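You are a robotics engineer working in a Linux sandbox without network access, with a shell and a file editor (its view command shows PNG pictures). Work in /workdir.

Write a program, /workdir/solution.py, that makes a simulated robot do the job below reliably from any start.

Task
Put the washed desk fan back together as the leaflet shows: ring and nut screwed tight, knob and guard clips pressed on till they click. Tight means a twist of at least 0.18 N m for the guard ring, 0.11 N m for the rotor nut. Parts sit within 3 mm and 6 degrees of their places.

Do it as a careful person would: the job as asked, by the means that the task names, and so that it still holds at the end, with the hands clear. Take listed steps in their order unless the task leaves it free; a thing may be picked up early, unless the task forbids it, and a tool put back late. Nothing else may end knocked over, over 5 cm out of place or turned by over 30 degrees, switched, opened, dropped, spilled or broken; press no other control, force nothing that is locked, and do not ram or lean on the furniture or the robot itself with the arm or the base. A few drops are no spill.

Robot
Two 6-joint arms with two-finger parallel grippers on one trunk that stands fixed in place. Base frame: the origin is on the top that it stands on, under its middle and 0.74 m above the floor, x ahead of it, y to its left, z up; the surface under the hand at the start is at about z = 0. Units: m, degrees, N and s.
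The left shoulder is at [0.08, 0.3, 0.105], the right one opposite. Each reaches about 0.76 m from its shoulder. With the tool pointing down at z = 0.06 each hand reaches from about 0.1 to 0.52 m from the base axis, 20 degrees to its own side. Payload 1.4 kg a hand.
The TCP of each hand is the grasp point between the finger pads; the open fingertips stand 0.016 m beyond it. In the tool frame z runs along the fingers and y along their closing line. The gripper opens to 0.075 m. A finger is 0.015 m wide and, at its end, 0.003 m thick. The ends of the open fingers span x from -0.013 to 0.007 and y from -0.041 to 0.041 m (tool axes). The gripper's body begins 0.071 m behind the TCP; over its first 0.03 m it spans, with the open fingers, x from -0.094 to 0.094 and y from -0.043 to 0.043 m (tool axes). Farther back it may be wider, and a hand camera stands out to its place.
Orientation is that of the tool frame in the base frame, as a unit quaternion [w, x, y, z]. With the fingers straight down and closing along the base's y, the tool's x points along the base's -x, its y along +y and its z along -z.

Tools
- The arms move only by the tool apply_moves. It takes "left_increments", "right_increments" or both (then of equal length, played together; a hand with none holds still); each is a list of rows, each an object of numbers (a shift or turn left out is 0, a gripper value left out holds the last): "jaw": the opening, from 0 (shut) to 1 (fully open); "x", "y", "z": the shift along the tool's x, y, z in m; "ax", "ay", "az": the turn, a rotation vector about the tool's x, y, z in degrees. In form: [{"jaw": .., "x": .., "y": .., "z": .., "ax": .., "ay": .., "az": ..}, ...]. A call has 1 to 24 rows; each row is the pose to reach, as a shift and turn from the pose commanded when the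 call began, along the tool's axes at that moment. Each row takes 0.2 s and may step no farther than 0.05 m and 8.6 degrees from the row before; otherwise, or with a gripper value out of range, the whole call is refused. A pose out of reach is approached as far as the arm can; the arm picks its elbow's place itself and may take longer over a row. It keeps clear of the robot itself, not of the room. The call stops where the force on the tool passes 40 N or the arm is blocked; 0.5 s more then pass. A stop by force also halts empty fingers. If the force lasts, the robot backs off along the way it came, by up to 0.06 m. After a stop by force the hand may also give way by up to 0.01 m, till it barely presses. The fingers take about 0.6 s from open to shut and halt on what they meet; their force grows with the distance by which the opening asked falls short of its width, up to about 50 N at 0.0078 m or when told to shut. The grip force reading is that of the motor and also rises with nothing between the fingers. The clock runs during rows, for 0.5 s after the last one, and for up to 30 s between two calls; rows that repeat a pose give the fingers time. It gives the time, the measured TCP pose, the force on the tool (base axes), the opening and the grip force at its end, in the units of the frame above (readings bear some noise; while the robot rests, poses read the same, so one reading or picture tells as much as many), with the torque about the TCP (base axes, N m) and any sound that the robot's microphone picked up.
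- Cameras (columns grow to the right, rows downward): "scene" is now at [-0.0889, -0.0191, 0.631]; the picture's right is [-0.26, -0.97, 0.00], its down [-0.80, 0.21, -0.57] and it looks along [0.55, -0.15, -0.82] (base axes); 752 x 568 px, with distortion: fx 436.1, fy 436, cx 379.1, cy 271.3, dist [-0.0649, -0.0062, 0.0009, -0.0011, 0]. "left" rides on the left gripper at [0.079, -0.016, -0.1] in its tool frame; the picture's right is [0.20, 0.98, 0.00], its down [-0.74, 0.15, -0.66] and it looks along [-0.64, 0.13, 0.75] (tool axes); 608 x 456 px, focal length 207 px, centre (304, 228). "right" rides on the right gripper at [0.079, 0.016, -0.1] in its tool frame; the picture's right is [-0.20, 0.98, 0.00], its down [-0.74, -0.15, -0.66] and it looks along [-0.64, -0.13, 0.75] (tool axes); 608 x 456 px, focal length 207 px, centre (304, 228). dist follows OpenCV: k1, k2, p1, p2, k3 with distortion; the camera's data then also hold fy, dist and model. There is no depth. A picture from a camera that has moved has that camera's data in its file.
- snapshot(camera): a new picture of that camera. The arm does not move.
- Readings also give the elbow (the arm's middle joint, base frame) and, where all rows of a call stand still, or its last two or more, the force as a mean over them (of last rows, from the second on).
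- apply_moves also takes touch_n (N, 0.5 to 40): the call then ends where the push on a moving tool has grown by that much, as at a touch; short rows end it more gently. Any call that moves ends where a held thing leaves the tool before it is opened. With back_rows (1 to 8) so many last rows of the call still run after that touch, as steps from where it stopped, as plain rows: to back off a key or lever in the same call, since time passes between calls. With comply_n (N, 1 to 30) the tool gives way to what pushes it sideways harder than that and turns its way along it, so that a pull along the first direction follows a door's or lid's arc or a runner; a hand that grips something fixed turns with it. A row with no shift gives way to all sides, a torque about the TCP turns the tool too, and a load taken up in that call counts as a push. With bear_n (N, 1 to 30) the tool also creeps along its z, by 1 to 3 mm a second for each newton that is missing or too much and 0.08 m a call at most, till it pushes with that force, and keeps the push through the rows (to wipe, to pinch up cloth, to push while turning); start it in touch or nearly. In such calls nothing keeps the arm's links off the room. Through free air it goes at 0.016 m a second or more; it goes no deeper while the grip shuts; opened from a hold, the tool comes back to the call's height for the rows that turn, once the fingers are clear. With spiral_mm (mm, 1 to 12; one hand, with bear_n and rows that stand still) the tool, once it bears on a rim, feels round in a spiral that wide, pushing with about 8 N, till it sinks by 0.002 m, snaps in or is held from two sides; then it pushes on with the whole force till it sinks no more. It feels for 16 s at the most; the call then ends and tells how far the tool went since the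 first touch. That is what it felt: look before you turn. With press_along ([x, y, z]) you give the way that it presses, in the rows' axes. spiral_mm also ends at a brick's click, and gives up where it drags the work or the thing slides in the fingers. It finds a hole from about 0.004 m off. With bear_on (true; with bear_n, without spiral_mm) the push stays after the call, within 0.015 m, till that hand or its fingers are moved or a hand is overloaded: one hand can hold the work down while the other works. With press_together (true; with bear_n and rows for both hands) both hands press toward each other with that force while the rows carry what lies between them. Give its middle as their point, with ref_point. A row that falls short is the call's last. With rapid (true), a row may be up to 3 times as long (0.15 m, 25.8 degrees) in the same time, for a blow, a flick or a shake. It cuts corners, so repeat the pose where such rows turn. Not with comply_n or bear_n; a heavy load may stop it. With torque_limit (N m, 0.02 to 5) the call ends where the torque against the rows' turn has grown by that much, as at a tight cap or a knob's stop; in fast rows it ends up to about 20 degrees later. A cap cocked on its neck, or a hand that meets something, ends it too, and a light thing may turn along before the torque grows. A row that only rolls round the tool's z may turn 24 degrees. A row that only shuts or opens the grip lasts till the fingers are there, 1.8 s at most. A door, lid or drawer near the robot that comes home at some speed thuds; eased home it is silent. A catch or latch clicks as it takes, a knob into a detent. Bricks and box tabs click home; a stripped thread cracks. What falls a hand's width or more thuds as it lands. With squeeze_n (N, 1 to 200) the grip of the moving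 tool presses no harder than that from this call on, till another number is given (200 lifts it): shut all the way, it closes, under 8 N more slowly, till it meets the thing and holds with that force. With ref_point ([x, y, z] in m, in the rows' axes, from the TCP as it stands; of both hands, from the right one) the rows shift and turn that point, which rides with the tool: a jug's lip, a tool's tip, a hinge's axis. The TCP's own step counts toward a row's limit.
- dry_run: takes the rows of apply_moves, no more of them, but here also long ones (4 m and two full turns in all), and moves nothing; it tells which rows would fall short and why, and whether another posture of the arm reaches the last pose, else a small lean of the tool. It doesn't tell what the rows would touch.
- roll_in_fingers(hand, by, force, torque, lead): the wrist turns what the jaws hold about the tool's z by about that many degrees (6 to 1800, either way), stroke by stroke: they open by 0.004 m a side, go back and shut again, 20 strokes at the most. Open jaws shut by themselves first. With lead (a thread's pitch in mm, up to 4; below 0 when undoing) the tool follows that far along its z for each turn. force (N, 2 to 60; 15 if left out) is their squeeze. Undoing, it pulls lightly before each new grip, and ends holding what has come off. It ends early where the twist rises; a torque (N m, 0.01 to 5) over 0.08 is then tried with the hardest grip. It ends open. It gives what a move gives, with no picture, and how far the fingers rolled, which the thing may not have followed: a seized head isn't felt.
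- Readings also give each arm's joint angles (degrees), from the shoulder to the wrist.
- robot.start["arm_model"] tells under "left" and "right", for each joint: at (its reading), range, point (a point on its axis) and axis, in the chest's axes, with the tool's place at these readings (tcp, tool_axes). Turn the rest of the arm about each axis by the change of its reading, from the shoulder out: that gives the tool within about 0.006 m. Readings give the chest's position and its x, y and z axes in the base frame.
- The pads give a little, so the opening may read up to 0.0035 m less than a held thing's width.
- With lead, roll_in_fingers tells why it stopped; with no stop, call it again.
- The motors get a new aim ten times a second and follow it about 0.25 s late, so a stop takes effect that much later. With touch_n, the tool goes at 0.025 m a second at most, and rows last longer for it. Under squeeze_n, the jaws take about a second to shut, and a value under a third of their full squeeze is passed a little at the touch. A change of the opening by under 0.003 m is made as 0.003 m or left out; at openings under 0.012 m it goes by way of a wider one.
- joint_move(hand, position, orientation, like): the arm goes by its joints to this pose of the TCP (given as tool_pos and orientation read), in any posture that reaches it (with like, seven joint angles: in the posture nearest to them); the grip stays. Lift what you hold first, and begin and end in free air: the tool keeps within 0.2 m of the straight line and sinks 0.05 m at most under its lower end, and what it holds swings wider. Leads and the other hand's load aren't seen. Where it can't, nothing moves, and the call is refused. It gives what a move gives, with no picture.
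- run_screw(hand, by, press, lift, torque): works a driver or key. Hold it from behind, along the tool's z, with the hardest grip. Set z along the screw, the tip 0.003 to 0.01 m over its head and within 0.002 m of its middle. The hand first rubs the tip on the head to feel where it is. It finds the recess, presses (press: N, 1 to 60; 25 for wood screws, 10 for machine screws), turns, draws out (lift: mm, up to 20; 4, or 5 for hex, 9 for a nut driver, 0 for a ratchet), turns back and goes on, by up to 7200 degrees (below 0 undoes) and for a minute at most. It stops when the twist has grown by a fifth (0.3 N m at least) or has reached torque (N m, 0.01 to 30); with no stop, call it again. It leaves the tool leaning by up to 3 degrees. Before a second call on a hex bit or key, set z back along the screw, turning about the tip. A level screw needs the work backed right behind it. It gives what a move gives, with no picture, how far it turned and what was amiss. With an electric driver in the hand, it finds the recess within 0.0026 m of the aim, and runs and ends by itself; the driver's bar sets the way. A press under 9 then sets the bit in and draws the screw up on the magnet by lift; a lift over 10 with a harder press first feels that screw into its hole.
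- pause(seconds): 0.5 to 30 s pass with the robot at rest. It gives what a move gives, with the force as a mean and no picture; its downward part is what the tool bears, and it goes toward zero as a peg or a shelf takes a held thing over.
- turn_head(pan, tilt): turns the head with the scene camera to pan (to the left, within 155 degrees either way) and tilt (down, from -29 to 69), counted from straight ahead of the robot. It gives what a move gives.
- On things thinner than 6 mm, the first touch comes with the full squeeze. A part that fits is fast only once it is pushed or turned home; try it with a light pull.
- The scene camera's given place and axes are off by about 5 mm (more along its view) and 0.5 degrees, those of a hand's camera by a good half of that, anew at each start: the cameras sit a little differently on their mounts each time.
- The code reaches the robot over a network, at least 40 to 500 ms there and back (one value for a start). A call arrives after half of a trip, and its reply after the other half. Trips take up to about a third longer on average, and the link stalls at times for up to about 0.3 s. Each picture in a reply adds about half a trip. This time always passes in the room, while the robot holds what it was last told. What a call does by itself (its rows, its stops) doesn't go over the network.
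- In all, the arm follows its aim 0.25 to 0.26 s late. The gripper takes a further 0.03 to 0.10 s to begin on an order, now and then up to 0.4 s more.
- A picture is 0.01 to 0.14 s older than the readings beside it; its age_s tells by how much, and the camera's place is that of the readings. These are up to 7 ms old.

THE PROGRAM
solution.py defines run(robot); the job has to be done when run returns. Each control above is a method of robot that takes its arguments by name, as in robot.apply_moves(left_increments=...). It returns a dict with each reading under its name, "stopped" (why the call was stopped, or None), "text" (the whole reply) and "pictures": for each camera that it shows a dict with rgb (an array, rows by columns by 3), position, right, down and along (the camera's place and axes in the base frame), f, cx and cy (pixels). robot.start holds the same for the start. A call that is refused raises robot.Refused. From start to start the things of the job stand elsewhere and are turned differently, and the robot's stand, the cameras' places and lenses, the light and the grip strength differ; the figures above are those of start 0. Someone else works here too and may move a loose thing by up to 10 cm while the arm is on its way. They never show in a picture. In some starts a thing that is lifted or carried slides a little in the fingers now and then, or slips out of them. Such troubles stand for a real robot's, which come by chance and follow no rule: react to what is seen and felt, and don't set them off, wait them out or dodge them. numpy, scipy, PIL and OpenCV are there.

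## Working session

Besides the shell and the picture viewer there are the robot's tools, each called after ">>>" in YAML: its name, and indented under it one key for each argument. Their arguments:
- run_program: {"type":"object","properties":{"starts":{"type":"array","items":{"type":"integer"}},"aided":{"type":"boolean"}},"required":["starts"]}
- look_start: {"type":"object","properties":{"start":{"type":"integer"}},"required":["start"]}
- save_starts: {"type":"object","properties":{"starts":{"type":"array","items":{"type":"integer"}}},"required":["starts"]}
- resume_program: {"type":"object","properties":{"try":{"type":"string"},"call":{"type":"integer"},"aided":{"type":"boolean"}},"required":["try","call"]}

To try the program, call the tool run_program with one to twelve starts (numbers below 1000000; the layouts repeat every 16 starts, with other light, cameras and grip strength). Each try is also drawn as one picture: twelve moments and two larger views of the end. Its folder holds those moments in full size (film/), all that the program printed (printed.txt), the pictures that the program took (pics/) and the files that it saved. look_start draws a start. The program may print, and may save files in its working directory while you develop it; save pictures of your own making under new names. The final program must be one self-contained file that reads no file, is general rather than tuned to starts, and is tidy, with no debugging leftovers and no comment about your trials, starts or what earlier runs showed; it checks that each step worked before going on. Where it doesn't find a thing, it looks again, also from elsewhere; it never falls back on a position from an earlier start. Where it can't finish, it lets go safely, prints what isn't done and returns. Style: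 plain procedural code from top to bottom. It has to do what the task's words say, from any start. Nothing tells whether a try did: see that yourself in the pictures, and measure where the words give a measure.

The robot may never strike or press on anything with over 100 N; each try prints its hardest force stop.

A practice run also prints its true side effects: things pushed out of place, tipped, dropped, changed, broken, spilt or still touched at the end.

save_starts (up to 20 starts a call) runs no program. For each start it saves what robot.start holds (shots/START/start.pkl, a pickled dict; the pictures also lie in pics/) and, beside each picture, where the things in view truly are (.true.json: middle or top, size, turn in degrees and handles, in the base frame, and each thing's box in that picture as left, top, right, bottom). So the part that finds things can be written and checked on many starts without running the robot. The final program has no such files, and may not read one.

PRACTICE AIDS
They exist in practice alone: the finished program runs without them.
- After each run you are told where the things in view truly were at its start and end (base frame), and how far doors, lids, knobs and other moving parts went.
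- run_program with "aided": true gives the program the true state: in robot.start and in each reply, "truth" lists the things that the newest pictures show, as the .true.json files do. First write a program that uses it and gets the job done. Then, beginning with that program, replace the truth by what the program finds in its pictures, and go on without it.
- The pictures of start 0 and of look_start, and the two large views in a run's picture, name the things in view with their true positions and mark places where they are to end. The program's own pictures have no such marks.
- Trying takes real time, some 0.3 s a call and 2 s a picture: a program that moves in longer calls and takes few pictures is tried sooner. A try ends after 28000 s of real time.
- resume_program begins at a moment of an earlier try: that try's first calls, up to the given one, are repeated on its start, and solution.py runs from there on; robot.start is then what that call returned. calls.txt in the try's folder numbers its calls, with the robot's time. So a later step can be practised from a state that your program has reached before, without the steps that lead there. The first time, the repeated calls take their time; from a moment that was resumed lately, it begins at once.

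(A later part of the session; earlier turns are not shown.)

```bash
cd /workdir; cat src/g_survey.py src/j_main.py
```

```text
# ------------------------------------------------------------------ survey
# A part is found where dots inside it show its colours and dots round it show table or tray.

TRAY_FLOOR = 0.005
TONES = dict(wood=(0, 0), tray=(-0.23, 0.35), green=(-0.39, 0.17), orange=(0.24, -0.15), cream=(-0.125, 0.19),
             cloth=(0, 0.6))    # log red and log blue over green, beyond those of the table's wood
CELL = 0.003
GRID = np.stack(np.meshgrid(np.arange(0.08, 0.62, CELL), np.arange(-0.78, 0.78, CELL), [0.], indexing='ij'), -1)[:, :, 0]
TABLE = GRID.reshape(-1, 3)
BALL = np.array([(x, y, z) for x in (-1, 0, 1) for y in (-1, 0, 1) for z in (-1, 0, 1) if x or y or z], float)
BALL /= np.linalg.norm(BALL, axis=1)[:, None]


def dots(radius, z, count=8, angles=None):
    angles = np.arange(count) * 360 / count if angles is None else np.add.outer([0, 90, 180, 270], angles).ravel()
    return at_height(np.c_[np.cos(angles * DEG), np.sin(angles * DEG)] * radius, z)


def base_dots(inset, z):
    outline = base_outline(inset)
    corner = outline[(outline @ circle(1, count=12).T).argmax(0)]
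    return at_height(np.vstack([corner, (corner + np.roll(corner, 1, 0)) / 2]), z)


LOOKS = {
    'body': [('green', dots(28, 18)), ('green', base_dots(8, 18)), ('green', dots(30, 100)), ('floor', base_dots(-14, 10))],
    'front guard': [('green', dots(16, 46)), ('cream', dots(88, 4, 20)), ('cream', dots(107, 3, angles=[43, 47])),
                    ('floor', dots(102, 3, angles=[0, 25, 65]))],
    'rear guard': [('cream', dots(88, 45, 16)), ('cream', np.vstack([dots(22, 3, 4), dots(31, 3, angles=[45])])),
                   ('cream', dots(101, 46, angles=[43, 47])),
                   ('floor', np.vstack([dots(102, 45, angles=[0, 25, 65]), dots(7, 2, 4)]))],
    'rotor': [('green', dots(12, 28)), ('green', np.vstack([dots(60, 8, angles=[-10, 10, 30]), dots(35, 10, angles=[5])])),
              ('floor', np.vstack([dots(64, 8, angles=[55]), dots(90, 8, 12)]))],
    'ring': [('orange', dots(17.5, 9, 10)), ('floor', dots(32, 6, 12))],
    'nut': [('orange', np.vstack([dots(10, 12), dots(3, 12, 3)])), ('floor', dots(26, 10, 12))],
    'knob': [('cream', np.vstack([dots(8.5, 14), dots(3, 14, 3)])), ('floor', dots(23, 8, 12))],
    'clip': [('green', dots(4, 9, 6)), ('floor', dots(16, 7, 10))]}


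def read_map(view, image, points):
    """The image's values where these points of the room are seen; nought where they are not."""
    local = apply(inv(view['pose']), np.reshape(points, (-1, 3)))
    pixels = to_pixels(view, local)
    seen = inside(view, pixels) & (local[:, 2] > 0.03)
    columns, rows = np.round(pixels * seen[:, None]).astype(int).T
    return (image[rows, columns].T * seen).T.reshape(np.shape(points)[:-1] + image.shape[2:])


def blank_out(view, hulls):
    """Makes the view's colour maps silent on what the hulls of these sets of points cover."""
    covered = np.zeros(view['rgb'].shape[:2], np.uint8)
    for points in hulls:
        local = apply(inv(view['pose']), points)
        if local[:, 2].max() > 0.02:
            pixels = np.clip(to_pixels(view, np.maximum(local, [-9, -9, 0.02])), -9000, 9000)
            cv2.fillConvexPoly(covered, cv2.convexHull(np.int32(pixels)), 1)
    covered = cv2.dilate(covered, np.ones((3, 3))) > 0
    for image in view['maps'].values():
        image[covered] = 0


def arm_hulls(view):
    hulls = [apply(place, s['points']) for place, s in blockers(view, [])]
    for hand, (q, _, _) in view['arms'].items():
        tool, points, _ = chain(hand, link_angles(hand, q))
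        joints = [points[0] * [1, 1, 0], *points[1:4], points[5], *apply(tool, [(-0.044, 0, -0.115), (0.07, 0, -0.11)])]
        if hand != view['name']:
            hulls += [np.vstack([a + 0.045 * BALL, b + 0.045 * BALL]) for a, b in zip(joints, joints[1:])]
    return hulls


def map_colours(view):
    """Notes in the view how much each pixel looks like each of the tones."""
    log = np.log(cv2.GaussianBlur(view['rgb'].astype(np.float32), (0, 0), 0.7) + 6)
    tone = np.stack([log[..., 0] - log[..., 1], log[..., 2] - log[..., 1], log[..., 1]], -1)
    table = read_map(view, tone, TABLE[::23])
    table = table[(table[:, 0] > 0.08) & (table[:, 1] < -0.2)]
    tone -= np.median(table, 0) if len(table) > 30 else np.array([0.19, -0.3, 5.], np.float32)
    near = np.stack([-((tone[..., :2] - np.float32(t)) ** 2).sum(2) / (2 * 0.06 ** 2) for t in TONES.values()])
    near = np.exp(near - near.max(0))
    maps = view['maps'] = dict(zip(TONES, near / near.sum(0)))
    bright = np.clip((tone[..., 2] + 0.1) / 0.2, 0, 1)
    maps['cream'], maps['tray'] = (maps['cream'] + maps['tray']) * bright, maps['tray'] * (1 - bright)
    maps['floor'] = maps['wood'] + maps['tray']
    blank_out(view, arm_hulls(view))


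def claim(views, item):
    form = item['shape']
    hulls = [s['points'] for s in form['solids']] + [np.vstack([form['edges'][:, 0], form['wires'][:, 0]])]
    for view in views:
        blank_out(view, [apply(item['pose'], points) for points in hulls])


def likeness(views, groups, places, yaw=0.):
    """How well the dots agree with the views, for a part at each of these places: from -1 to 1."""
    total, weight = 0., 0.3
    for view in views:
        maps, votes = view['maps'], []
        for colour, points in groups:
            against = maps[groups[0][0] if colour == 'floor' else 'floor']
            votes.append(read_map(view, maps[colour] - against, places[:, None] + points @ rot(UP * yaw).T))
        heard = np.min([np.abs(v).mean(1) for v in votes], 0)
        total, weight = total + heard * np.mean([v.mean(1) for v in votes], 0), weight + heard
    return total / weight


def spot_part(views, kind):
    """The likeliest pose of a part of this kind on the table, and how likely it is."""
    groups, folds = LOOKS[kind], SHAPES[kind]['folds']
    places = TABLE + UP * (0. if kind == 'body' else 0.003)
    shows = sum(read_map(v, cv2.blur(v['maps'][groups[0][0]], (3, 3)), places + groups[0][1][0]) for v in views)
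    places = places[(shows > 0.15) & (places[:, 0] < (0.52 if folds else 0.57))]
    if not len(places):
        return np.eye(4), 0.
    if folds:
        places = places[np.argsort(-likeness(views, groups[:2], places))[:1500 if kind == 'body' else 400]]
    yaws = np.arange(0, 360 / folds, 6 if folds == 4 else 10) * DEG if folds else [0.]
    merits = np.array([likeness(views, groups, places, yaw) for yaw in yaws])
    for mistaken in (place for other, place in NOW['mistaken'] if other == kind):
        merits[:, np.linalg.norm(places[:, :2] - mistaken[:2], axis=1) < 0.025] *= 0.7
    turn, best = np.unravel_index(merits.argmax(), merits.shape)
    return upright(places[best] * [1, 1, 0], yaws[turn]), float(merits.max())


def map_floor(views):
    """Notes for each cell of the table how deep it lies within bare wood, a tray or cloth."""
    votes = np.stack([sum(read_map(v, v['maps'][tone], GRID + UP * 0.004) for v in views) for tone in ('wood', 'tray', 'cloth')])
    votes = ndimage.uniform_filter(votes, (1, 5, 5))
    nearest = ndimage.distance_transform_edt(votes.max(0) < 0.4, return_distances=False, return_indices=True)
    label = votes.argmax(0)[tuple(nearest)]
    cloth, trays = ndimage.binary_opening(label == 2, iterations=4), np.zeros(label.shape, np.uint8)
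    patches, count = ndimage.label(ndimage.binary_opening(label == 1, np.ones((25, 25))))
    for k in range(1, count + 1):
        box = cv2.minAreaRect(np.int32(np.argwhere(patches == k)[:, ::-1]))
        cv2.fillConvexPoly(trays, np.int32(np.round(cv2.boxPoints(box))), 1)
    for tone, area in (('tray', trays > 0), ('cloth', cloth), ('wood', ~cloth & (trays == 0))):
        FLOOR[tone] = CELL * ndimage.distance_transform_edt(area)
    cells = GRID[::8, ::8][FLOOR['cloth'][::8, ::8] > 0.015]
    FLOOR['heaps'] = np.c_[cells[:, :2], np.full(len(cells), 0.015), np.minimum(0.14, 2 * depth_in('cloth', cells))]


def depth_in(tone, points):
    cells = np.round((np.asarray(points)[..., :2] - GRID[0, 0, :2]) / CELL).astype(int)
    cells = np.clip(cells, 0, np.array(GRID.shape[:2]) - 1)
    return FLOOR[tone][cells[..., 0], cells[..., 1]]


def floor_height(point):
    return TRAY_FLOOR if depth_in('tray', point) > 0 else 0.


def map_rims(views, item):
    """Notes as posts where a tray's rim passes this part, from close views of it."""
    steps = np.arange(-0.075, 0.075, MM)
    cells = np.stack(np.meshgrid(steps, steps, [0.], indexing='ij'), -1)[:, :, 0] + item['pose'][:3, 3] * [1, 1, 0]
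    for view in views:
        map_colours(view)
    claim(views, item)
    tray, wood = (np.array([[read_map(v, v['maps'][tone], cells + UP * z) for z in (0.002, RIM - 0.002)] for v in views])
                  for tone in ('tray', 'wood'))
    area = (tray.min(1).sum(0) > 0.5 + 2 * wood.max(1).sum(0)) & (depth_in('wood', cells) < 0.012)
    points = cells[ndimage.binary_opening(area, np.ones((7, 7)))][:, :2]
    FLOOR['rims'] = np.zeros((0, 4))
    if len(points):
        sides = ConvexHull(points).equations
        beyond = (cells[..., :2] @ sides[:, :2].T + sides[:, 2]).max(-1)
        near = np.linalg.norm(cells - item['pose'][:3, 3], axis=-1) < 0.05
        rim = cells[(np.abs(beyond - 2.2 * MM) < 0.5 * MM) & near & (depth_in('tray', cells) < 0.018)]
        level = np.clip(underside(item, item['pose']) - floor_height(item['pose'][:3, 3]), 0, 3 * MM)
        FLOOR['rims'] = np.c_[rim[:, :2], np.full(len(rim), 2.5 * MM), np.full(len(rim), RIM + level)]


def find_parts(views, least):
    """Finds the loose parts in these views, and the body unless its place is sure; maps the floor round them."""
    for view in views:
        map_colours(view)
    found = [t for t in WORLD if t['kind'] == 'body' and t['fits'] > 0.3]
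    for kind in LOOKS:
        if kind == 'body' and found:
            claim(views, found[0])
            continue
        for _ in range(missing(kind)):
            place, merit = spot_part(views, kind)
            if merit < (0.25 if SHAPES[kind]['folds'] else least):
                break
            found.append(dict(thing(kind, place), fits=0., merit=merit, shape=fan_shape() if kind == 'body' else SHAPES[kind]))
            claim(views, found[-1])
    map_floor(views)
    for item in found:
        item['pose'][2, 3] = floor_height(item['pose'][:3, 3]) * (item['kind'] != 'body')
    WORLD[:] = found
    x, y, radius, _ = posts_of(found).T
    FLOOR['back'] = max(FLOOR['back'], min(0.56, (x + radius).max() + 0.015))
    for hand, sign in zip(HANDS, (1, -1)):
        FLOOR['side'][hand] = max(FLOOR['side'][hand], (sign * y + radius).max() + 0.13)


def look_round(angles, pans):
    """Views of the table from the hands, at these bearings outward, and from the head."""
    views = []
    for hand, sign in zip(HANDS, (DEG, -DEG)):
        for angle in angles:
            q = posture(hand, around(hand, angle * sign, 0.2, 0.24), angle * sign, 0.2)
            if roomy(hand, q) and travel(hand, q):
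                views.append(look(hand))
        park(hand)
    for pan in pans:
        call('turn_head', pan=pan, tilt=58)
        views.append(look('scene'))
    return views


def survey():
    """Finds all parts; where one is not plain to see, it looks from more places."""
    views = look_round((-20, 15, 45), (0,))
    find_parts(views, 0.6)
    if len(WORLD) + len(FITTED) < 11:
        find_parts(views + look_round((-45, 0, 30, 70), (35, -35)), 0.35)


# ---------------------------------------------------------------- start-up

CALIBRATION = [    # bearing inward, radius, height, heading off the bearing, tilt
    (0, .28, .27, 0, 30), (0, .42, .26, 35, 35), (-10, .33, .32, 45, 50), (20, .45, .30, 0, 55),
    (20, .30, .25, -45, 35), (40, .42, .27, -40, 40), (40, .27, .31, -10, 45), (10, .25, .26, 25, 25)]


def swing_to(hand, q):
    drive(hand, paced(hand, [ARM[hand]['q'], q], 0.035), learn=True)


def calibrate_robot():
    """Shows each hand's camera the room from many postures, high above the parts."""
    for hand in HANDS:
        here = tool_now(hand)[:3, 3]
        side = bearing(hand, here)
        swing_to(hand, posture(hand, around(hand, side, min(reach(hand, here), 0.42), 0.25), side, 0.3))
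    views = []
    for extra in (0, 7):
        for hand, inward in zip(HANDS, (-DEG, DEG)):
            for angle, radius, height, heading, tilt in CALIBRATION:
                place = around(hand, inward * (angle + extra), radius, height)
                swing_to(hand, posture(hand, place, inward * (angle + heading + extra), (tilt + extra) * DEG))
                views.append(look(hand))
            swing_to(hand, parked(hand))
        for pan in (35, -35, 0):
            call('turn_head', pan=pan + extra, tilt=58)
            views.append(look('scene'))
        fitting = calibrate(views)
        if all(sum(n > 30 for v, n in zip(views, fitting) if v['name'] == hand) >= 6 for hand in HANDS):
            break
    return [v for v, n in zip(views, fitting) if n > 40]


def level_stand(views):
    """Sets the robot's frame level with the table, by the large parts that stand on it."""
    pairs = []
    for item in filter(None, map(part, ('body', 'rear guard', 'front guard'))):
        centre = raised(item['pose'], 0.03)[:3, 3]
        seeing = [v for v in views if inside(v, project(v, centre), 30) and apply(inv(v['pose']), centre)[2] > 0.05]
        seeing = sorted(seeing, key=lambda v: norm(centre - v['pose'][:3, 3]) / v['f'][0])[:6]
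        seen = thing(item['kind'], item['pose'], 6 * MM, 5 * MM, 1.5 * DEG, 4 * DEG)
        fit(seeing, [search(seeing[:3], seen)], sways=[(0.2 * MM, 0.03 * DEG)] * len(seeing))
        if seen['fits'] > 0.3:
            pairs.append((item, seen['pose']))
    if pairs:
        STAND['pose'] = pose((0, 0, 0), rot(np.cross(np.median([t[:3, 2] for _, t in pairs], 0), UP)))
        STAND['pose'][2, 3] = np.median([item['pose'][2, 3] - (STAND['pose'] @ t)[2, 3] for item, t in pairs])


def start_up(robot):
    NOW.update(robot=robot, heard='', mistaken=[])
    for hand in HANDS:
        set_up_arm(hand, robot.start)
    take_readings(robot.start)
    views = calibrate_robot()
    find_parts([v for k, v in enumerate(views) if k % 2 or v['name'] == 'scene'], 0.6)
    level_stand(views)
    survey()


# --------------------------------------------------------------------- job

STEPS = [(place_body, 'body'), (mount, 'knob'), (mount, 'rear guard'), (mount, 'ring'), (screw, 'ring'), (mount, 'rotor'),
         (mount, 'nut'), (screw, 'nut'), (mount, 'front guard')] + 4 * [(mount, 'clip')]


def empty_hands():
    """Puts down what a hand holds, and takes both hands out of the way."""
    for hand in HANDS:
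        item = ARM[hand]['load']
        if item is not None and holds(hand, item):
            rise(hand, 0.07)
            home = item['home'] @ inv(item['grip'])
            put_down(hand, [home] + spare_spots(hand, item, item['grip'], tilt_of(home)))
        ARM[hand]['load'] = None
        drive(hand, [ARM[hand]['q']] * 2)
        set_jaw(hand, min(FULL_GAP, finger_gap(hand) + 0.014))
        if norm(parked(hand) - ARM[hand]['q']) > 4 * DEG:
            rise(hand, 0.05)
    return all([park(hand) for hand in 2 * HANDS][2:])


def attempt(step, *arguments):
    """Does a step; after a setback it clears the hands, looks round and tries again."""
    for count in range(5):
        try:
            if count:
                empty_hands()
                survey()
            step(*arguments)
            NOW['mistaken'] = []
            return True
        except (RuntimeError, NOW['robot'].Refused) as trouble:
            print(f'Setback: {trouble}.')
    return False


def run(robot):
    start_up(robot)
    steps = list(STEPS)
    while steps and attempt(*steps[0]):
        steps.pop(0)
    attempt(empty_hands)
    print('Not done: ' + ', '.join(f'{step.__name__} {kind}' for step, kind in steps) if steps else 'The fan is put together.')
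```

```bash
cd /workdir; cat src/h_handling.py
```

```text
# -------------------------------------------------------------- close looks

def height_of(item):
    return item['shape']['posts'][:, 3].max()


def middle_of(item):
    return apply(item['pose'], UP * height_of(item) / 2)


def close_views(hand, point, distance):
    """Up to three views of a point from near by, from different sides."""
    views, side = [], bearing(hand, point)
    for turns in ((-0.8, -1.2, -0.5), (0.8, 1.2, 0.5), (0.,)):
        choices = [posture(hand, point, side + turn, 0.3, (0.2 * distance + aside, 0, distance + farther))
                   for farther in (0, 0.04) for turn in turns for aside in (-0.012, 0.03)]
        if travel(hand, next((q for q in choices if roomy(hand, q)), None)):
            views.append(look(hand))
    return views


def resting_poses(item):
    """How a small part may rest where it is: upright, on its head, or on its side in any direction."""
    half, radius = height_of(item) / 2, item['shape']['posts'][0, 2]
    x, y, _ = middle_of(item)
    turns = [(0, 0, half), (math.pi, 0, half)] + [(math.pi / 2, k * math.pi / 4, radius) for k in range(8)]
    return [upright((x, y, floor_height((x, y)) + z), yaw) @ pose(rotation=rot([0, lean, 0])) @ pose(-half * UP)
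            for lean, yaw, z in turns]


def hole_below(views, item):
    """Above zero where the ends that are seen agree with a dark hole in the part's underside, below where not."""
    evidence = 0.
    for view in views:
        grey = view['rgb'].astype(np.float32).mean(2)
        for z, sign in ((0, -1), (height_of(item) / MM, 1)):
            sight = apply(inv(item['pose']), view['pose'][:3, 3])
            facing = sign * sight[2] / norm(sight)
            middle, face = (sample(grey, project(view, apply(item['pose'], dots(r, z, 12)))[None]) for r in (1.2, 5.2))
            if facing > 0.3:
                evidence += sign * facing * (np.percentile(middle, 25) / np.median(face) - 0.75)
    return evidence


def examine(hand, item):
    """Looks at a part from near by, to learn its exact pose and which way up it is."""
    large = item['shape']['folds'] > 0
    views = close_views(hand, apply(item['pose'], UP * 0.7 * height_of(item)), 0.12 if large else 0.085)
    need(len(views) > 1, f"cannot look at the {item['kind']}")
    guesses = []
    for place in [item['pose']] if large else resting_poses(item):
        lean = 0.3 if item['kind'] == 'body' else 2.
        guess = dict(item, pose=place, doubt=np.array([5 * MM, 5 * MM, 2.5 * MM, lean * DEG, lean * DEG, (4 if large else 15) * DEG]))
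        guess['frame'] = pose(middle_of(guess))
        fit(views, [search(views, guess, others_of(item))], others_of(item))
        evidence = 0. if large or item['kind'] == 'ring' else np.clip(hole_below(views, guess), -0.15, 0.15)
        guesses.append((guess['fits'] + evidence + 0.05 * (lean_of(place) < 0.5), -len(guesses), guess))
    best = max(guesses)[2]
    item.update(pose=best['pose'], fits=best['fits'])
    if item['fits'] < (0.3 if large else 0.45):
        NOW['mistaken'].append((item['kind'], item['pose'][:3, 3]))
        need(False, f"the {item['kind']} is not where it was seen")
    map_rims(views, item)


def seen_well(fan):
    """The guards look much the same when turned by a wire's spacing; their lugs tell."""
    return fan['fits'] > 0.25 and (fan['lugs'] > 0.5 or missing('rear guard'))


def find_fan(views, sways=None):
    """Refines the fan's pose by these views; returns them, refined too."""
    fan, guesses = part('body'), []
    for k, turn in enumerate((0, 0, -10, 10, -20, 20, -30)):
        doubt = np.array([6 * MM if k else 3 * MM] * 2 + [2 * MM, 0.3 * DEG, 0.3 * DEG, 3 * DEG])
        guess = dict(fan, pose=fan['pose'] @ upright((0, 0, 0), turn * DEG), doubt=doubt)
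        refined = fit(views, [search(views, guess, others_of(fan))], others_of(fan), sways=sways)
        guesses.append((guess['fits'] + guess['lugs'], k, guess, refined))
        if seen_well(guess) and guess['lugs'] > 0.7:
            break
    _, _, best, refined = max(guesses)
    fan.update(best if seen_well(best) else dict(fits=0.))
    need(fan['fits'], 'the fan is not where it was')
    return refined


def watch(hand, sights):
    """Brings this hand's camera to see these points, across the other camera's line of sight."""
    other, camera, point = other_hand(hand), ARM[hand]['camera'], sights.mean(0)
    solids = [(t['pose'], s) for t in others_of(ARM[other]['load']) for s in t['shape']['solids'] if s['radius'] > 0.02]
    solids += [(tool_now(other), s) for s in gripper_solids(finger_gap(other))]
    own = [(np.eye(4), s) for s in gripper_solids(finger_gap(hand))]
    (posts, worker), balls = surroundings(hand), hand_balls(hand, finger_gap(hand))
    room = posts, np.vstack([worker] + [worker - [0, 0, drop, 0] for drop in (0.03, 0.06)])
    first = math.atan2(*(point - apply(tool_now(other), ARM[other]['camera'][:3, 3]))[1::-1])
    draws = np.random.default_rng(0).uniform([-1.3, 0.1, 0.17, -0.8, 0.], [1.3, 0.9, 0.42, 0.8, 1.3], (2500, 5))
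    draws[:, 0] += bearing(hand, point)
    costs = 4 * draws[:, 2] - np.abs(np.sin(draws[:, 0] - first)) + 0.7 * np.abs(draws[:, 1] - 0.35) + 0.15 * np.abs(draws[:, 3])
    found = []
    for cost, (azimuth, elevation, distance, aside, tilt) in zip(np.sort(costs), draws[np.argsort(costs)]):
        eye = point - distance * rot(UP * azimuth) @ [math.cos(elevation), 0, -math.sin(elevation)]
        axes = hand_axes(azimuth + aside, tilt)
        tool = pose(eye - axes @ camera[:3, 3], axes)
        local = apply(inv(tool @ camera), point)
        if (np.any(np.abs(local[:2]) > local[2] * np.array([1., 0.75]))
                or not unhidden(camera[:3, 3], apply(inv(tool), point + 0.02 * BALL[::3]), own, np.zeros(9)).all()
                or clearance(np.c_[apply(tool, balls[:, :3]), balls[:, 3]], *room) < 0.025):
            continue
        q = motor_angles(hand, tool)
        if margin(hand, q) > 3 * DEG and clearance(arm_balls(hand, q, balls), *room) > 0.025:
            found.append((cost - 2 * unhidden(eye, sights, solids, np.zeros(len(sights))).mean(), len(found), q))
        if len(found) == 60:
            break
    return any(travel(hand, q) for _, _, q in sorted(found)[:5])


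# ------------------------------------------------------------------- grips

PINCH = np.array([0, 0, 0.010])    # the middle of the fingertips' pads, in the tool frame
GRIPS = {    # how far from the axis the part is taken, how low the fingertips go, its width there, the opening for it
    'body': (0, 110, 26, 50), 'knob': (0, 3.5, 26, 38), 'rear guard': (87.7, 35, 6.5, 24), 'ring': (0, 2.5, 43.4, 56),
    'rotor': (0, 21.5, 36, 52), 'nut': (0, 3.5, 28, 41), 'front guard': (0, 35.5, 44, 62), 'clip': (0, 3, 14.2, 26)}
HEADINGS = np.arange(0, 360, 10)


def opening_for(item):
    return GRIPS[item['kind']][3] * MM


def pinch_at(point, lowest, heading, tilt):
    """The tool's pose with the pads over this point and the fingertips' lower corners this high above it."""
    axes = hand_axes(heading, tilt)
    return pose(point + UP * (lowest + 6 * MM * (math.cos(tilt) + abs(math.sin(tilt)))) - axes @ PINCH, axes)


def grip_on(kind, heading, tilt):
    """The tool's pose in the part's frame. An off-centre grip closes along the radius."""
    radius, lowest = np.array(GRIPS[kind][:2]) * MM
    return pinch_at(radius * hand_axes(heading, tilt)[:, 1], lowest, heading, tilt)


def room_at(hand, item, place):
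    """The surroundings for handling the part at this place, without what it stands on and what goes into it."""
    posts, others = surroundings(hand, [item])
    within = np.linalg.norm(posts[:, :2] - place[:2, 3], axis=1) + posts[:, 2] < GRIPS[item['kind']][2] * MM / 2 + MM
    return posts[~within & (posts[:, 3] > place[2, 3] + 4.5 * MM)], others


def ease(hand, item, tool, lift, room, force=0.):
    """How easily the hand works at this pose and above it, pushing down with the force: 1 at best; below zero, not at all."""
    aside = abs(wrap(heading_of(tool) - bearing(hand, tool[:3, 3])))
    low = motor_angles(hand, tool) if aside < 105 * DEG else None
    high = motor_angles(hand, raised(tool, lift), low) if margin(hand, low) > 2 * DEG else None
    if margin(hand, high) < 2 * DEG or force and margin(hand, low - force * jacobian(hand, low)[2] / STIFF) < 1.5 * DEG:
        return -1.
    free = min(clearance(arm_balls(hand, q, hand_balls(hand, opening_for(item))), *room, floor=-1.) for q in (low, high))
    return min(free / 0.012, margin(hand, low) / (10 * DEG), margin(hand, high) / (6 * DEG), 1.) * (1 - 0.07 * aside)


def off_rims(hand, item, tool):
    """Shifts a grip a little if that keeps the closing fingers off a tray's rim. Returns how well, 1 at best, and the pose."""
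    balls = np.vstack([hand_balls(hand, opening) for opening in np.linspace(GRIPS[item['kind']][2] * MM, opening_for(item), 3)])
    balls = np.c_[apply(tool, balls[:, :3]), balls[:, 3]]
    balls = balls[balls[:, 2] - balls[:, 3] < RIM + 4 * MM]
    ahead, options = np.cross(tool[:3, 1], UP), []
    for along, up in [(along, up) for up in (0, 2.5, 4.5) for along in (0, 2.5, -2.5)]:
        shift = (along * ahead + up * UP) * MM
        room = (post_room(balls + [*shift, 0], FLOOR['rims']) - balls[:, 3]).min(initial=1.)
        options.append((min(1., (room + 1.5 * MM) / (4.5 * MM)) * (1 - 0.06 * abs(along) - 0.05 * up), -len(options), shift))
        if options[0][0] >= 1:
            break
    merit, _, shift = max(options)
    return merit, pose(shift) @ tool


def pick_ease(hand, item, tool, room):
    """How easily the part is picked up with the tool about here, and the grip for that."""
    merit = ease(hand, item, tool, 0.04, room)
    free, tool = off_rims(hand, item, tool) if merit > 0 else (merit, tool)
    return min(merit, free), inv(item['pose']) @ tool


def choose(hand, item, goals, lift, force=0.):
    """The easiest way to take the part to one of the goals: its merit, the grip, and the goal, turned as need be."""
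    kind, period = item['kind'], 360 // (item['shape']['folds'] or len(HEADINGS))
    headings = HEADINGS[np.abs(wrap(HEADINGS, 90)) <= 20] if GRIPS[kind][0] else HEADINGS
    rooms = [room_at(hand, item, place) for place in [item['pose'], *goals]]
    best = -1., None, None
    for tilt in sorted(range(-24, 45, 4), key=lambda t: abs(t - 15)):
        if best[0] > 0.95 - 0.004 * abs(tilt - 15):
            break
        tools = [grip_on(kind, a * DEG, tilt * DEG) for a in headings]
        picks, grips = zip(*[pick_ease(hand, item, item['pose'] @ tool, rooms[0]) for tool in tools])
        picks = np.array(picks)
        for goal, room in zip(goals, rooms[1:]) if picks.max() > 0 else ():
            puts = np.array([ease(hand, item, goal @ tool, lift, room, force) for tool in tools])
            merits = np.where((headings[:, None] - headings) % period == 0,
                              0.8 * np.minimum(picks[:, None], puts) + 0.1 * (picks[:, None] + puts), -1.)
            i, k = np.unravel_index(merits.argmax(), merits.shape)
            merit = merits[i, k] * (1.1 - 0.4 * reach(hand, goal[:3, 3]) - 0.004 * abs(tilt - 15))
            if min(picks[i], puts[k]) > 0 and merit > best[0]:
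                best = merit, grips[i], goal @ upright((0, 0, 0), (headings[k] - headings[i]) * DEG)
    return best


# ---------------------------------------------------------------- handling

def holds(hand, item):
    width = GRIPS[item['kind']][2]
    return 0.8 * width - 2 < finger_gap(hand) / MM < width + 0.8


def carried(hand):
    """The part in this hand, with its pose brought up to date."""
    item = ARM[hand]['load']
    need(holds(hand, item), f"the {item['kind']} has left the fingers")
    item['pose'] = tool_now(hand) @ item['grip']
    return item


def rise(hand, height):
    for share in (1., 0.7, 0.4):
        if line(hand, raised(tool_now(hand), share * height)) is not None:
            return glide(hand, raised(tool_now(hand), share * height), learn=False)


def take(hand, item, grip):
    """Looks once more from just above the part, then shuts the fingers on it."""
    kind = item['kind']
    set_jaw(hand, opening_for(item))
    need(travel(hand, motor_angles(hand, raised(item['pose'] @ grip, 0.035))), f'no way to the {kind}')
    seen = item['fits']
    item['doubt'] = np.array([2 * MM, 2 * MM, 0.5 * MM, 0.3 * DEG, 0.3 * DEG, 1 * DEG])
    fit([look(hand)], [item], others_of(item))
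    need(item['fits'] > 0.45 * seen, f'the {kind} has been moved')
    tool = item['pose'] @ grip
    need(glide(hand, raised(tool, 0.003)), f'no way down to the {kind}')
    settle(hand, tool, PINCH, 0.8 * MM, 0.8 * MM, tries=5)
    set_jaw(hand, 0.)
    need(holds(hand, item), f'missed the {kind}')
    item.update(home=item['pose'], grip=inv(tool_now(hand)) @ item['pose'])
    if not GRIPS[kind][0]:
        axis = item['grip'][:3, 2]
        item['grip'][:3, :3] = rot(np.cross(axis, axis * [1, 0, 1])) @ item['grip'][:3, :3]
    item['grip'][1, 3] -= apply(item['grip'] @ grip, PINCH)[1] if GRIPS[kind][0] else apply(item['grip'], UP * height_of(item) / 2)[1]
    ARM[hand]['load'] = item


def see_load(hand, views, fan=None, sways=(RIGID, LOOSE)):
    """Finds how the part sits in the fingers, searching more widely where it has slid. The fan is fitted along with it."""
    item, results = carried(hand), []
    hinged = GRIPS[item['kind']][0] > 0
    for k, wide in enumerate((1., 1., 2.5)):
        doubt = np.array([2 * MM * wide, 0.4 * MM, 2 * MM * wide, (3 if hinged else 0.5) * DEG, 2.5 * DEG * wide, (2 if hinged else 0.5) * DEG])
        things = [dict(item, frame=tool_now(hand) @ pose(PINCH), doubt=doubt)] + ([dict(fan)] if fan else [])
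        rest = others_of(item, fan)
        if k:
            search(views[:1], things[0], rest + things[1:])
        fit(views, things, rest, spans=(4, 3, 2.2, 1.5, 1, 0.7), sways=sways)
        results.append((things[0]['fits'] - 0.05 * k, k, things))
        if things[0]['fits'] > 0.65 - 0.08 * k:
            break
    for old, new in zip((item, fan), max(results)[2]):
        old.update(pose=new['pose'], fits=new['fits'], lugs=new['lugs'])
    need(item['fits'] > 0.25, f"cannot make out the {item['kind']} in the fingers")
    item['grip'] = inv(tool_now(hand)) @ item['pose']


def pick_up(hand, item, grip):
    take(hand, item, grip)
    need(rise(hand, 0.04), f"cannot lift the {item['kind']}")
    see_load(hand, [look(hand)])


def let_go(hand):
    item = carried(hand)
    drive(hand, [ARM[hand]['q']] * 2)
    set_jaw(hand, opening_for(item))
    ARM[hand]['load'] = None
    rise(hand, 0.06)


def underside(item, place):
    return min(apply(place, s['points'])[:, 2].min() for s in item['shape']['solids'])


def grounded(item, grip, tool):
    """The tool's pose straight above or below this one at which the part, or else the fingertips, meet the table."""
    lowest = min(underside(item, tool @ grip), apply(tool, [(-0.007, 0, 0.016), (0.007, 0, 0.016)])[:, 2].min())
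    return raised(tool, floor_height((tool @ grip)[:3, 3]) - lowest)


def put_down(hand, tools):
    """Sets the load on the table, with the tool straight above or below the first of these poses that it can reach."""
    item = ARM[hand]['load']
    for tool in tools:
        tool = grounded(carried(hand), item['grip'], tool)
        if travel(hand, motor_angles(hand, raised(tool, 0.03))) and glide(hand, raised(tool, 0.006)):
            settle(hand, raised(tool, 0.004), PINCH, 2 * MM, 1 * MM, 2 * DEG, tries=3)
            dip(hand, PINCH, 0.004)
            return let_go(hand)
    need(False, f"no way to put the {item['kind']} down")


def free_places(item):
    """Points on wood or tray where there is room for the part and the fingers, the roomiest first."""
    points, radius = GRID[::7, ::7].reshape(-1, 3), np.linalg.norm(item['shape']['edges'][:, 0, :2], axis=1).max()
    posts = np.vstack([posts_of(others_of(item)), FLOOR['heaps']])
    room = (np.linalg.norm(points[:, None, :2] - posts[:, :2], axis=2) - posts[:, 2]).min(1) - radius
    flat = np.maximum(depth_in('wood', points), depth_in('tray', points)) - radius
    inner = (points[:, 0] > 0.15) & (points[:, 0] < FLOOR['back'] - 0.06) & (np.abs(points[:, 1]) < min(FLOOR['side'].values()) - 0.14)
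    merit = np.minimum(room - 0.03, 2 * flat - 0.04) * inner
    return [p + UP * floor_height(p) for p in points[np.argsort(-merit)[:(merit > 0).sum()]]]


def spare_spots(hand, item, grip, tilt):
    """Poses of the tool, at this tilt, in which a part so held can be set down and taken up again."""
    room, found = surroundings(hand, [item]), []
    for place in [p for p in free_places(item) if 0.2 < reach(hand, p) < 0.38][:40]:
        for aside in (0.7, -0.7, 0):
            axes = hand_axes(bearing(hand, place) + aside, tilt)
            tool = grounded(item, grip, pose(place - axes @ grip[:3, 3], axes))
            if len(found) < 6 and ease(hand, item, tool, 0.03, room) > 0.25:
                found.append(tool)
    return found


def turn_over(hand, item):
    """Tips a small part that lies on its side or head toward upright. Where it lies awkwardly, it is first laid elsewhere."""
    axis, middle = item['pose'][:3, 2], middle_of(item)
    floor = np.append(middle[:2], underside(item, item['pose']))
    along = math.atan2(axis[1], axis[0])
    tips = [(-26, 42), (-20, 42), (-26, 36)]
    if axis[2] > -0.7:
        headings = [along + side + off for off in (0, 0.25, -0.25) for side in (0, math.pi)]
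        moves = [(h, *tip[::-1 if k % 2 else 1]) for k, h in enumerate(headings) for tip in tips]
    else:
        headings = bearing(hand, floor) + np.array([0.7, -0.7, 0, 1.4, -1.4])
        moves = [(h, *tip[::way]) for tip in tips for h in headings for way in (-1, 1)]
    room = surroundings(hand, [item])
    for heading, first, second in moves + [(h, tilt, tilt) for h in headings for tilt in (10, 25, -5, -20, 38)]:
        tool = pinch_at(floor, max(2 * MM, middle[2] - floor[2] - 8 * MM), heading, first * DEG)
        merit, grip = pick_ease(hand, item, tool, room)
        spots = spare_spots(hand, item, inv(grip), second * DEG) if merit > 0.25 else []
        if spots:
            pick_up(hand, item, grip)
            put_down(hand, spots)
            return
    need(False, f"cannot turn the {item['kind']} over")


def hand_across(hand, item, plan, least):
    """Moves a part to where the plan for it has more than this merit for one of the hands, if there is such a place."""
    places = sorted(free_places(item), key=lambda p: max(reach(h, p) for h in HANDS))
    places = places[:40:5] + [p for p in places if 0.22 < reach(hand, p) < 0.3][:12:4]
    for place in places:
        moved = dict(item, pose=upright(place))
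        merit, grip, moved['pose'] = choose(hand, item, [moved['pose']], 0.03)
        if merit > 0.15:
            home, item['pose'] = item['pose'], moved['pose']
            better = any(plan(h)[0] > least for h in HANDS)
            item['pose'] = home
            if better:
                pick_up(hand, item, grip)
                put_down(hand, [moved['pose'] @ inv(item['grip'])])
                return True
    return False


def fetch(kind, goals, lift, force):
    """Picks up a part of this kind so that it can go to one of the goals. Returns the hand and that goal."""
    loose = [t for t in WORLD if t['kind'] == kind]
    need(loose, f'no {kind} is found')
    item = min(loose, key=lambda t: min(reach(h, t['pose'][:3, 3]) for h in HANDS) - 0.5 * t['merit'])
    plan = lambda hand: (*choose(hand, item, goals, lift, force), hand)
    for _ in range(7):
        near = min(HANDS, key=lambda h: reach(h, item['pose'][:3, 3]))
        need(park(other_hand(near)), 'the other arm is in the way')
        examine(near, item)
        if lean_of(item['pose']) > 0.5:
            turn_over(near, item)
            continue
        merit, grip, goal, hand = best = plan(near)
        if merit < 0.3 and park(near):
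            merit, grip, goal, hand = max(best, plan(other_hand(near)), key=lambda p: p[0])
        if merit >= 0.3 or not hand_across(near, item, plan, max(0.05, merit + 0.2)):
            need(merit > 0.03, f'cannot get a good grip on the {kind}')
            pick_up(hand, item, grip)
            return hand, goal
    need(False, f'cannot get the {kind} to stand where it can be taken')
```

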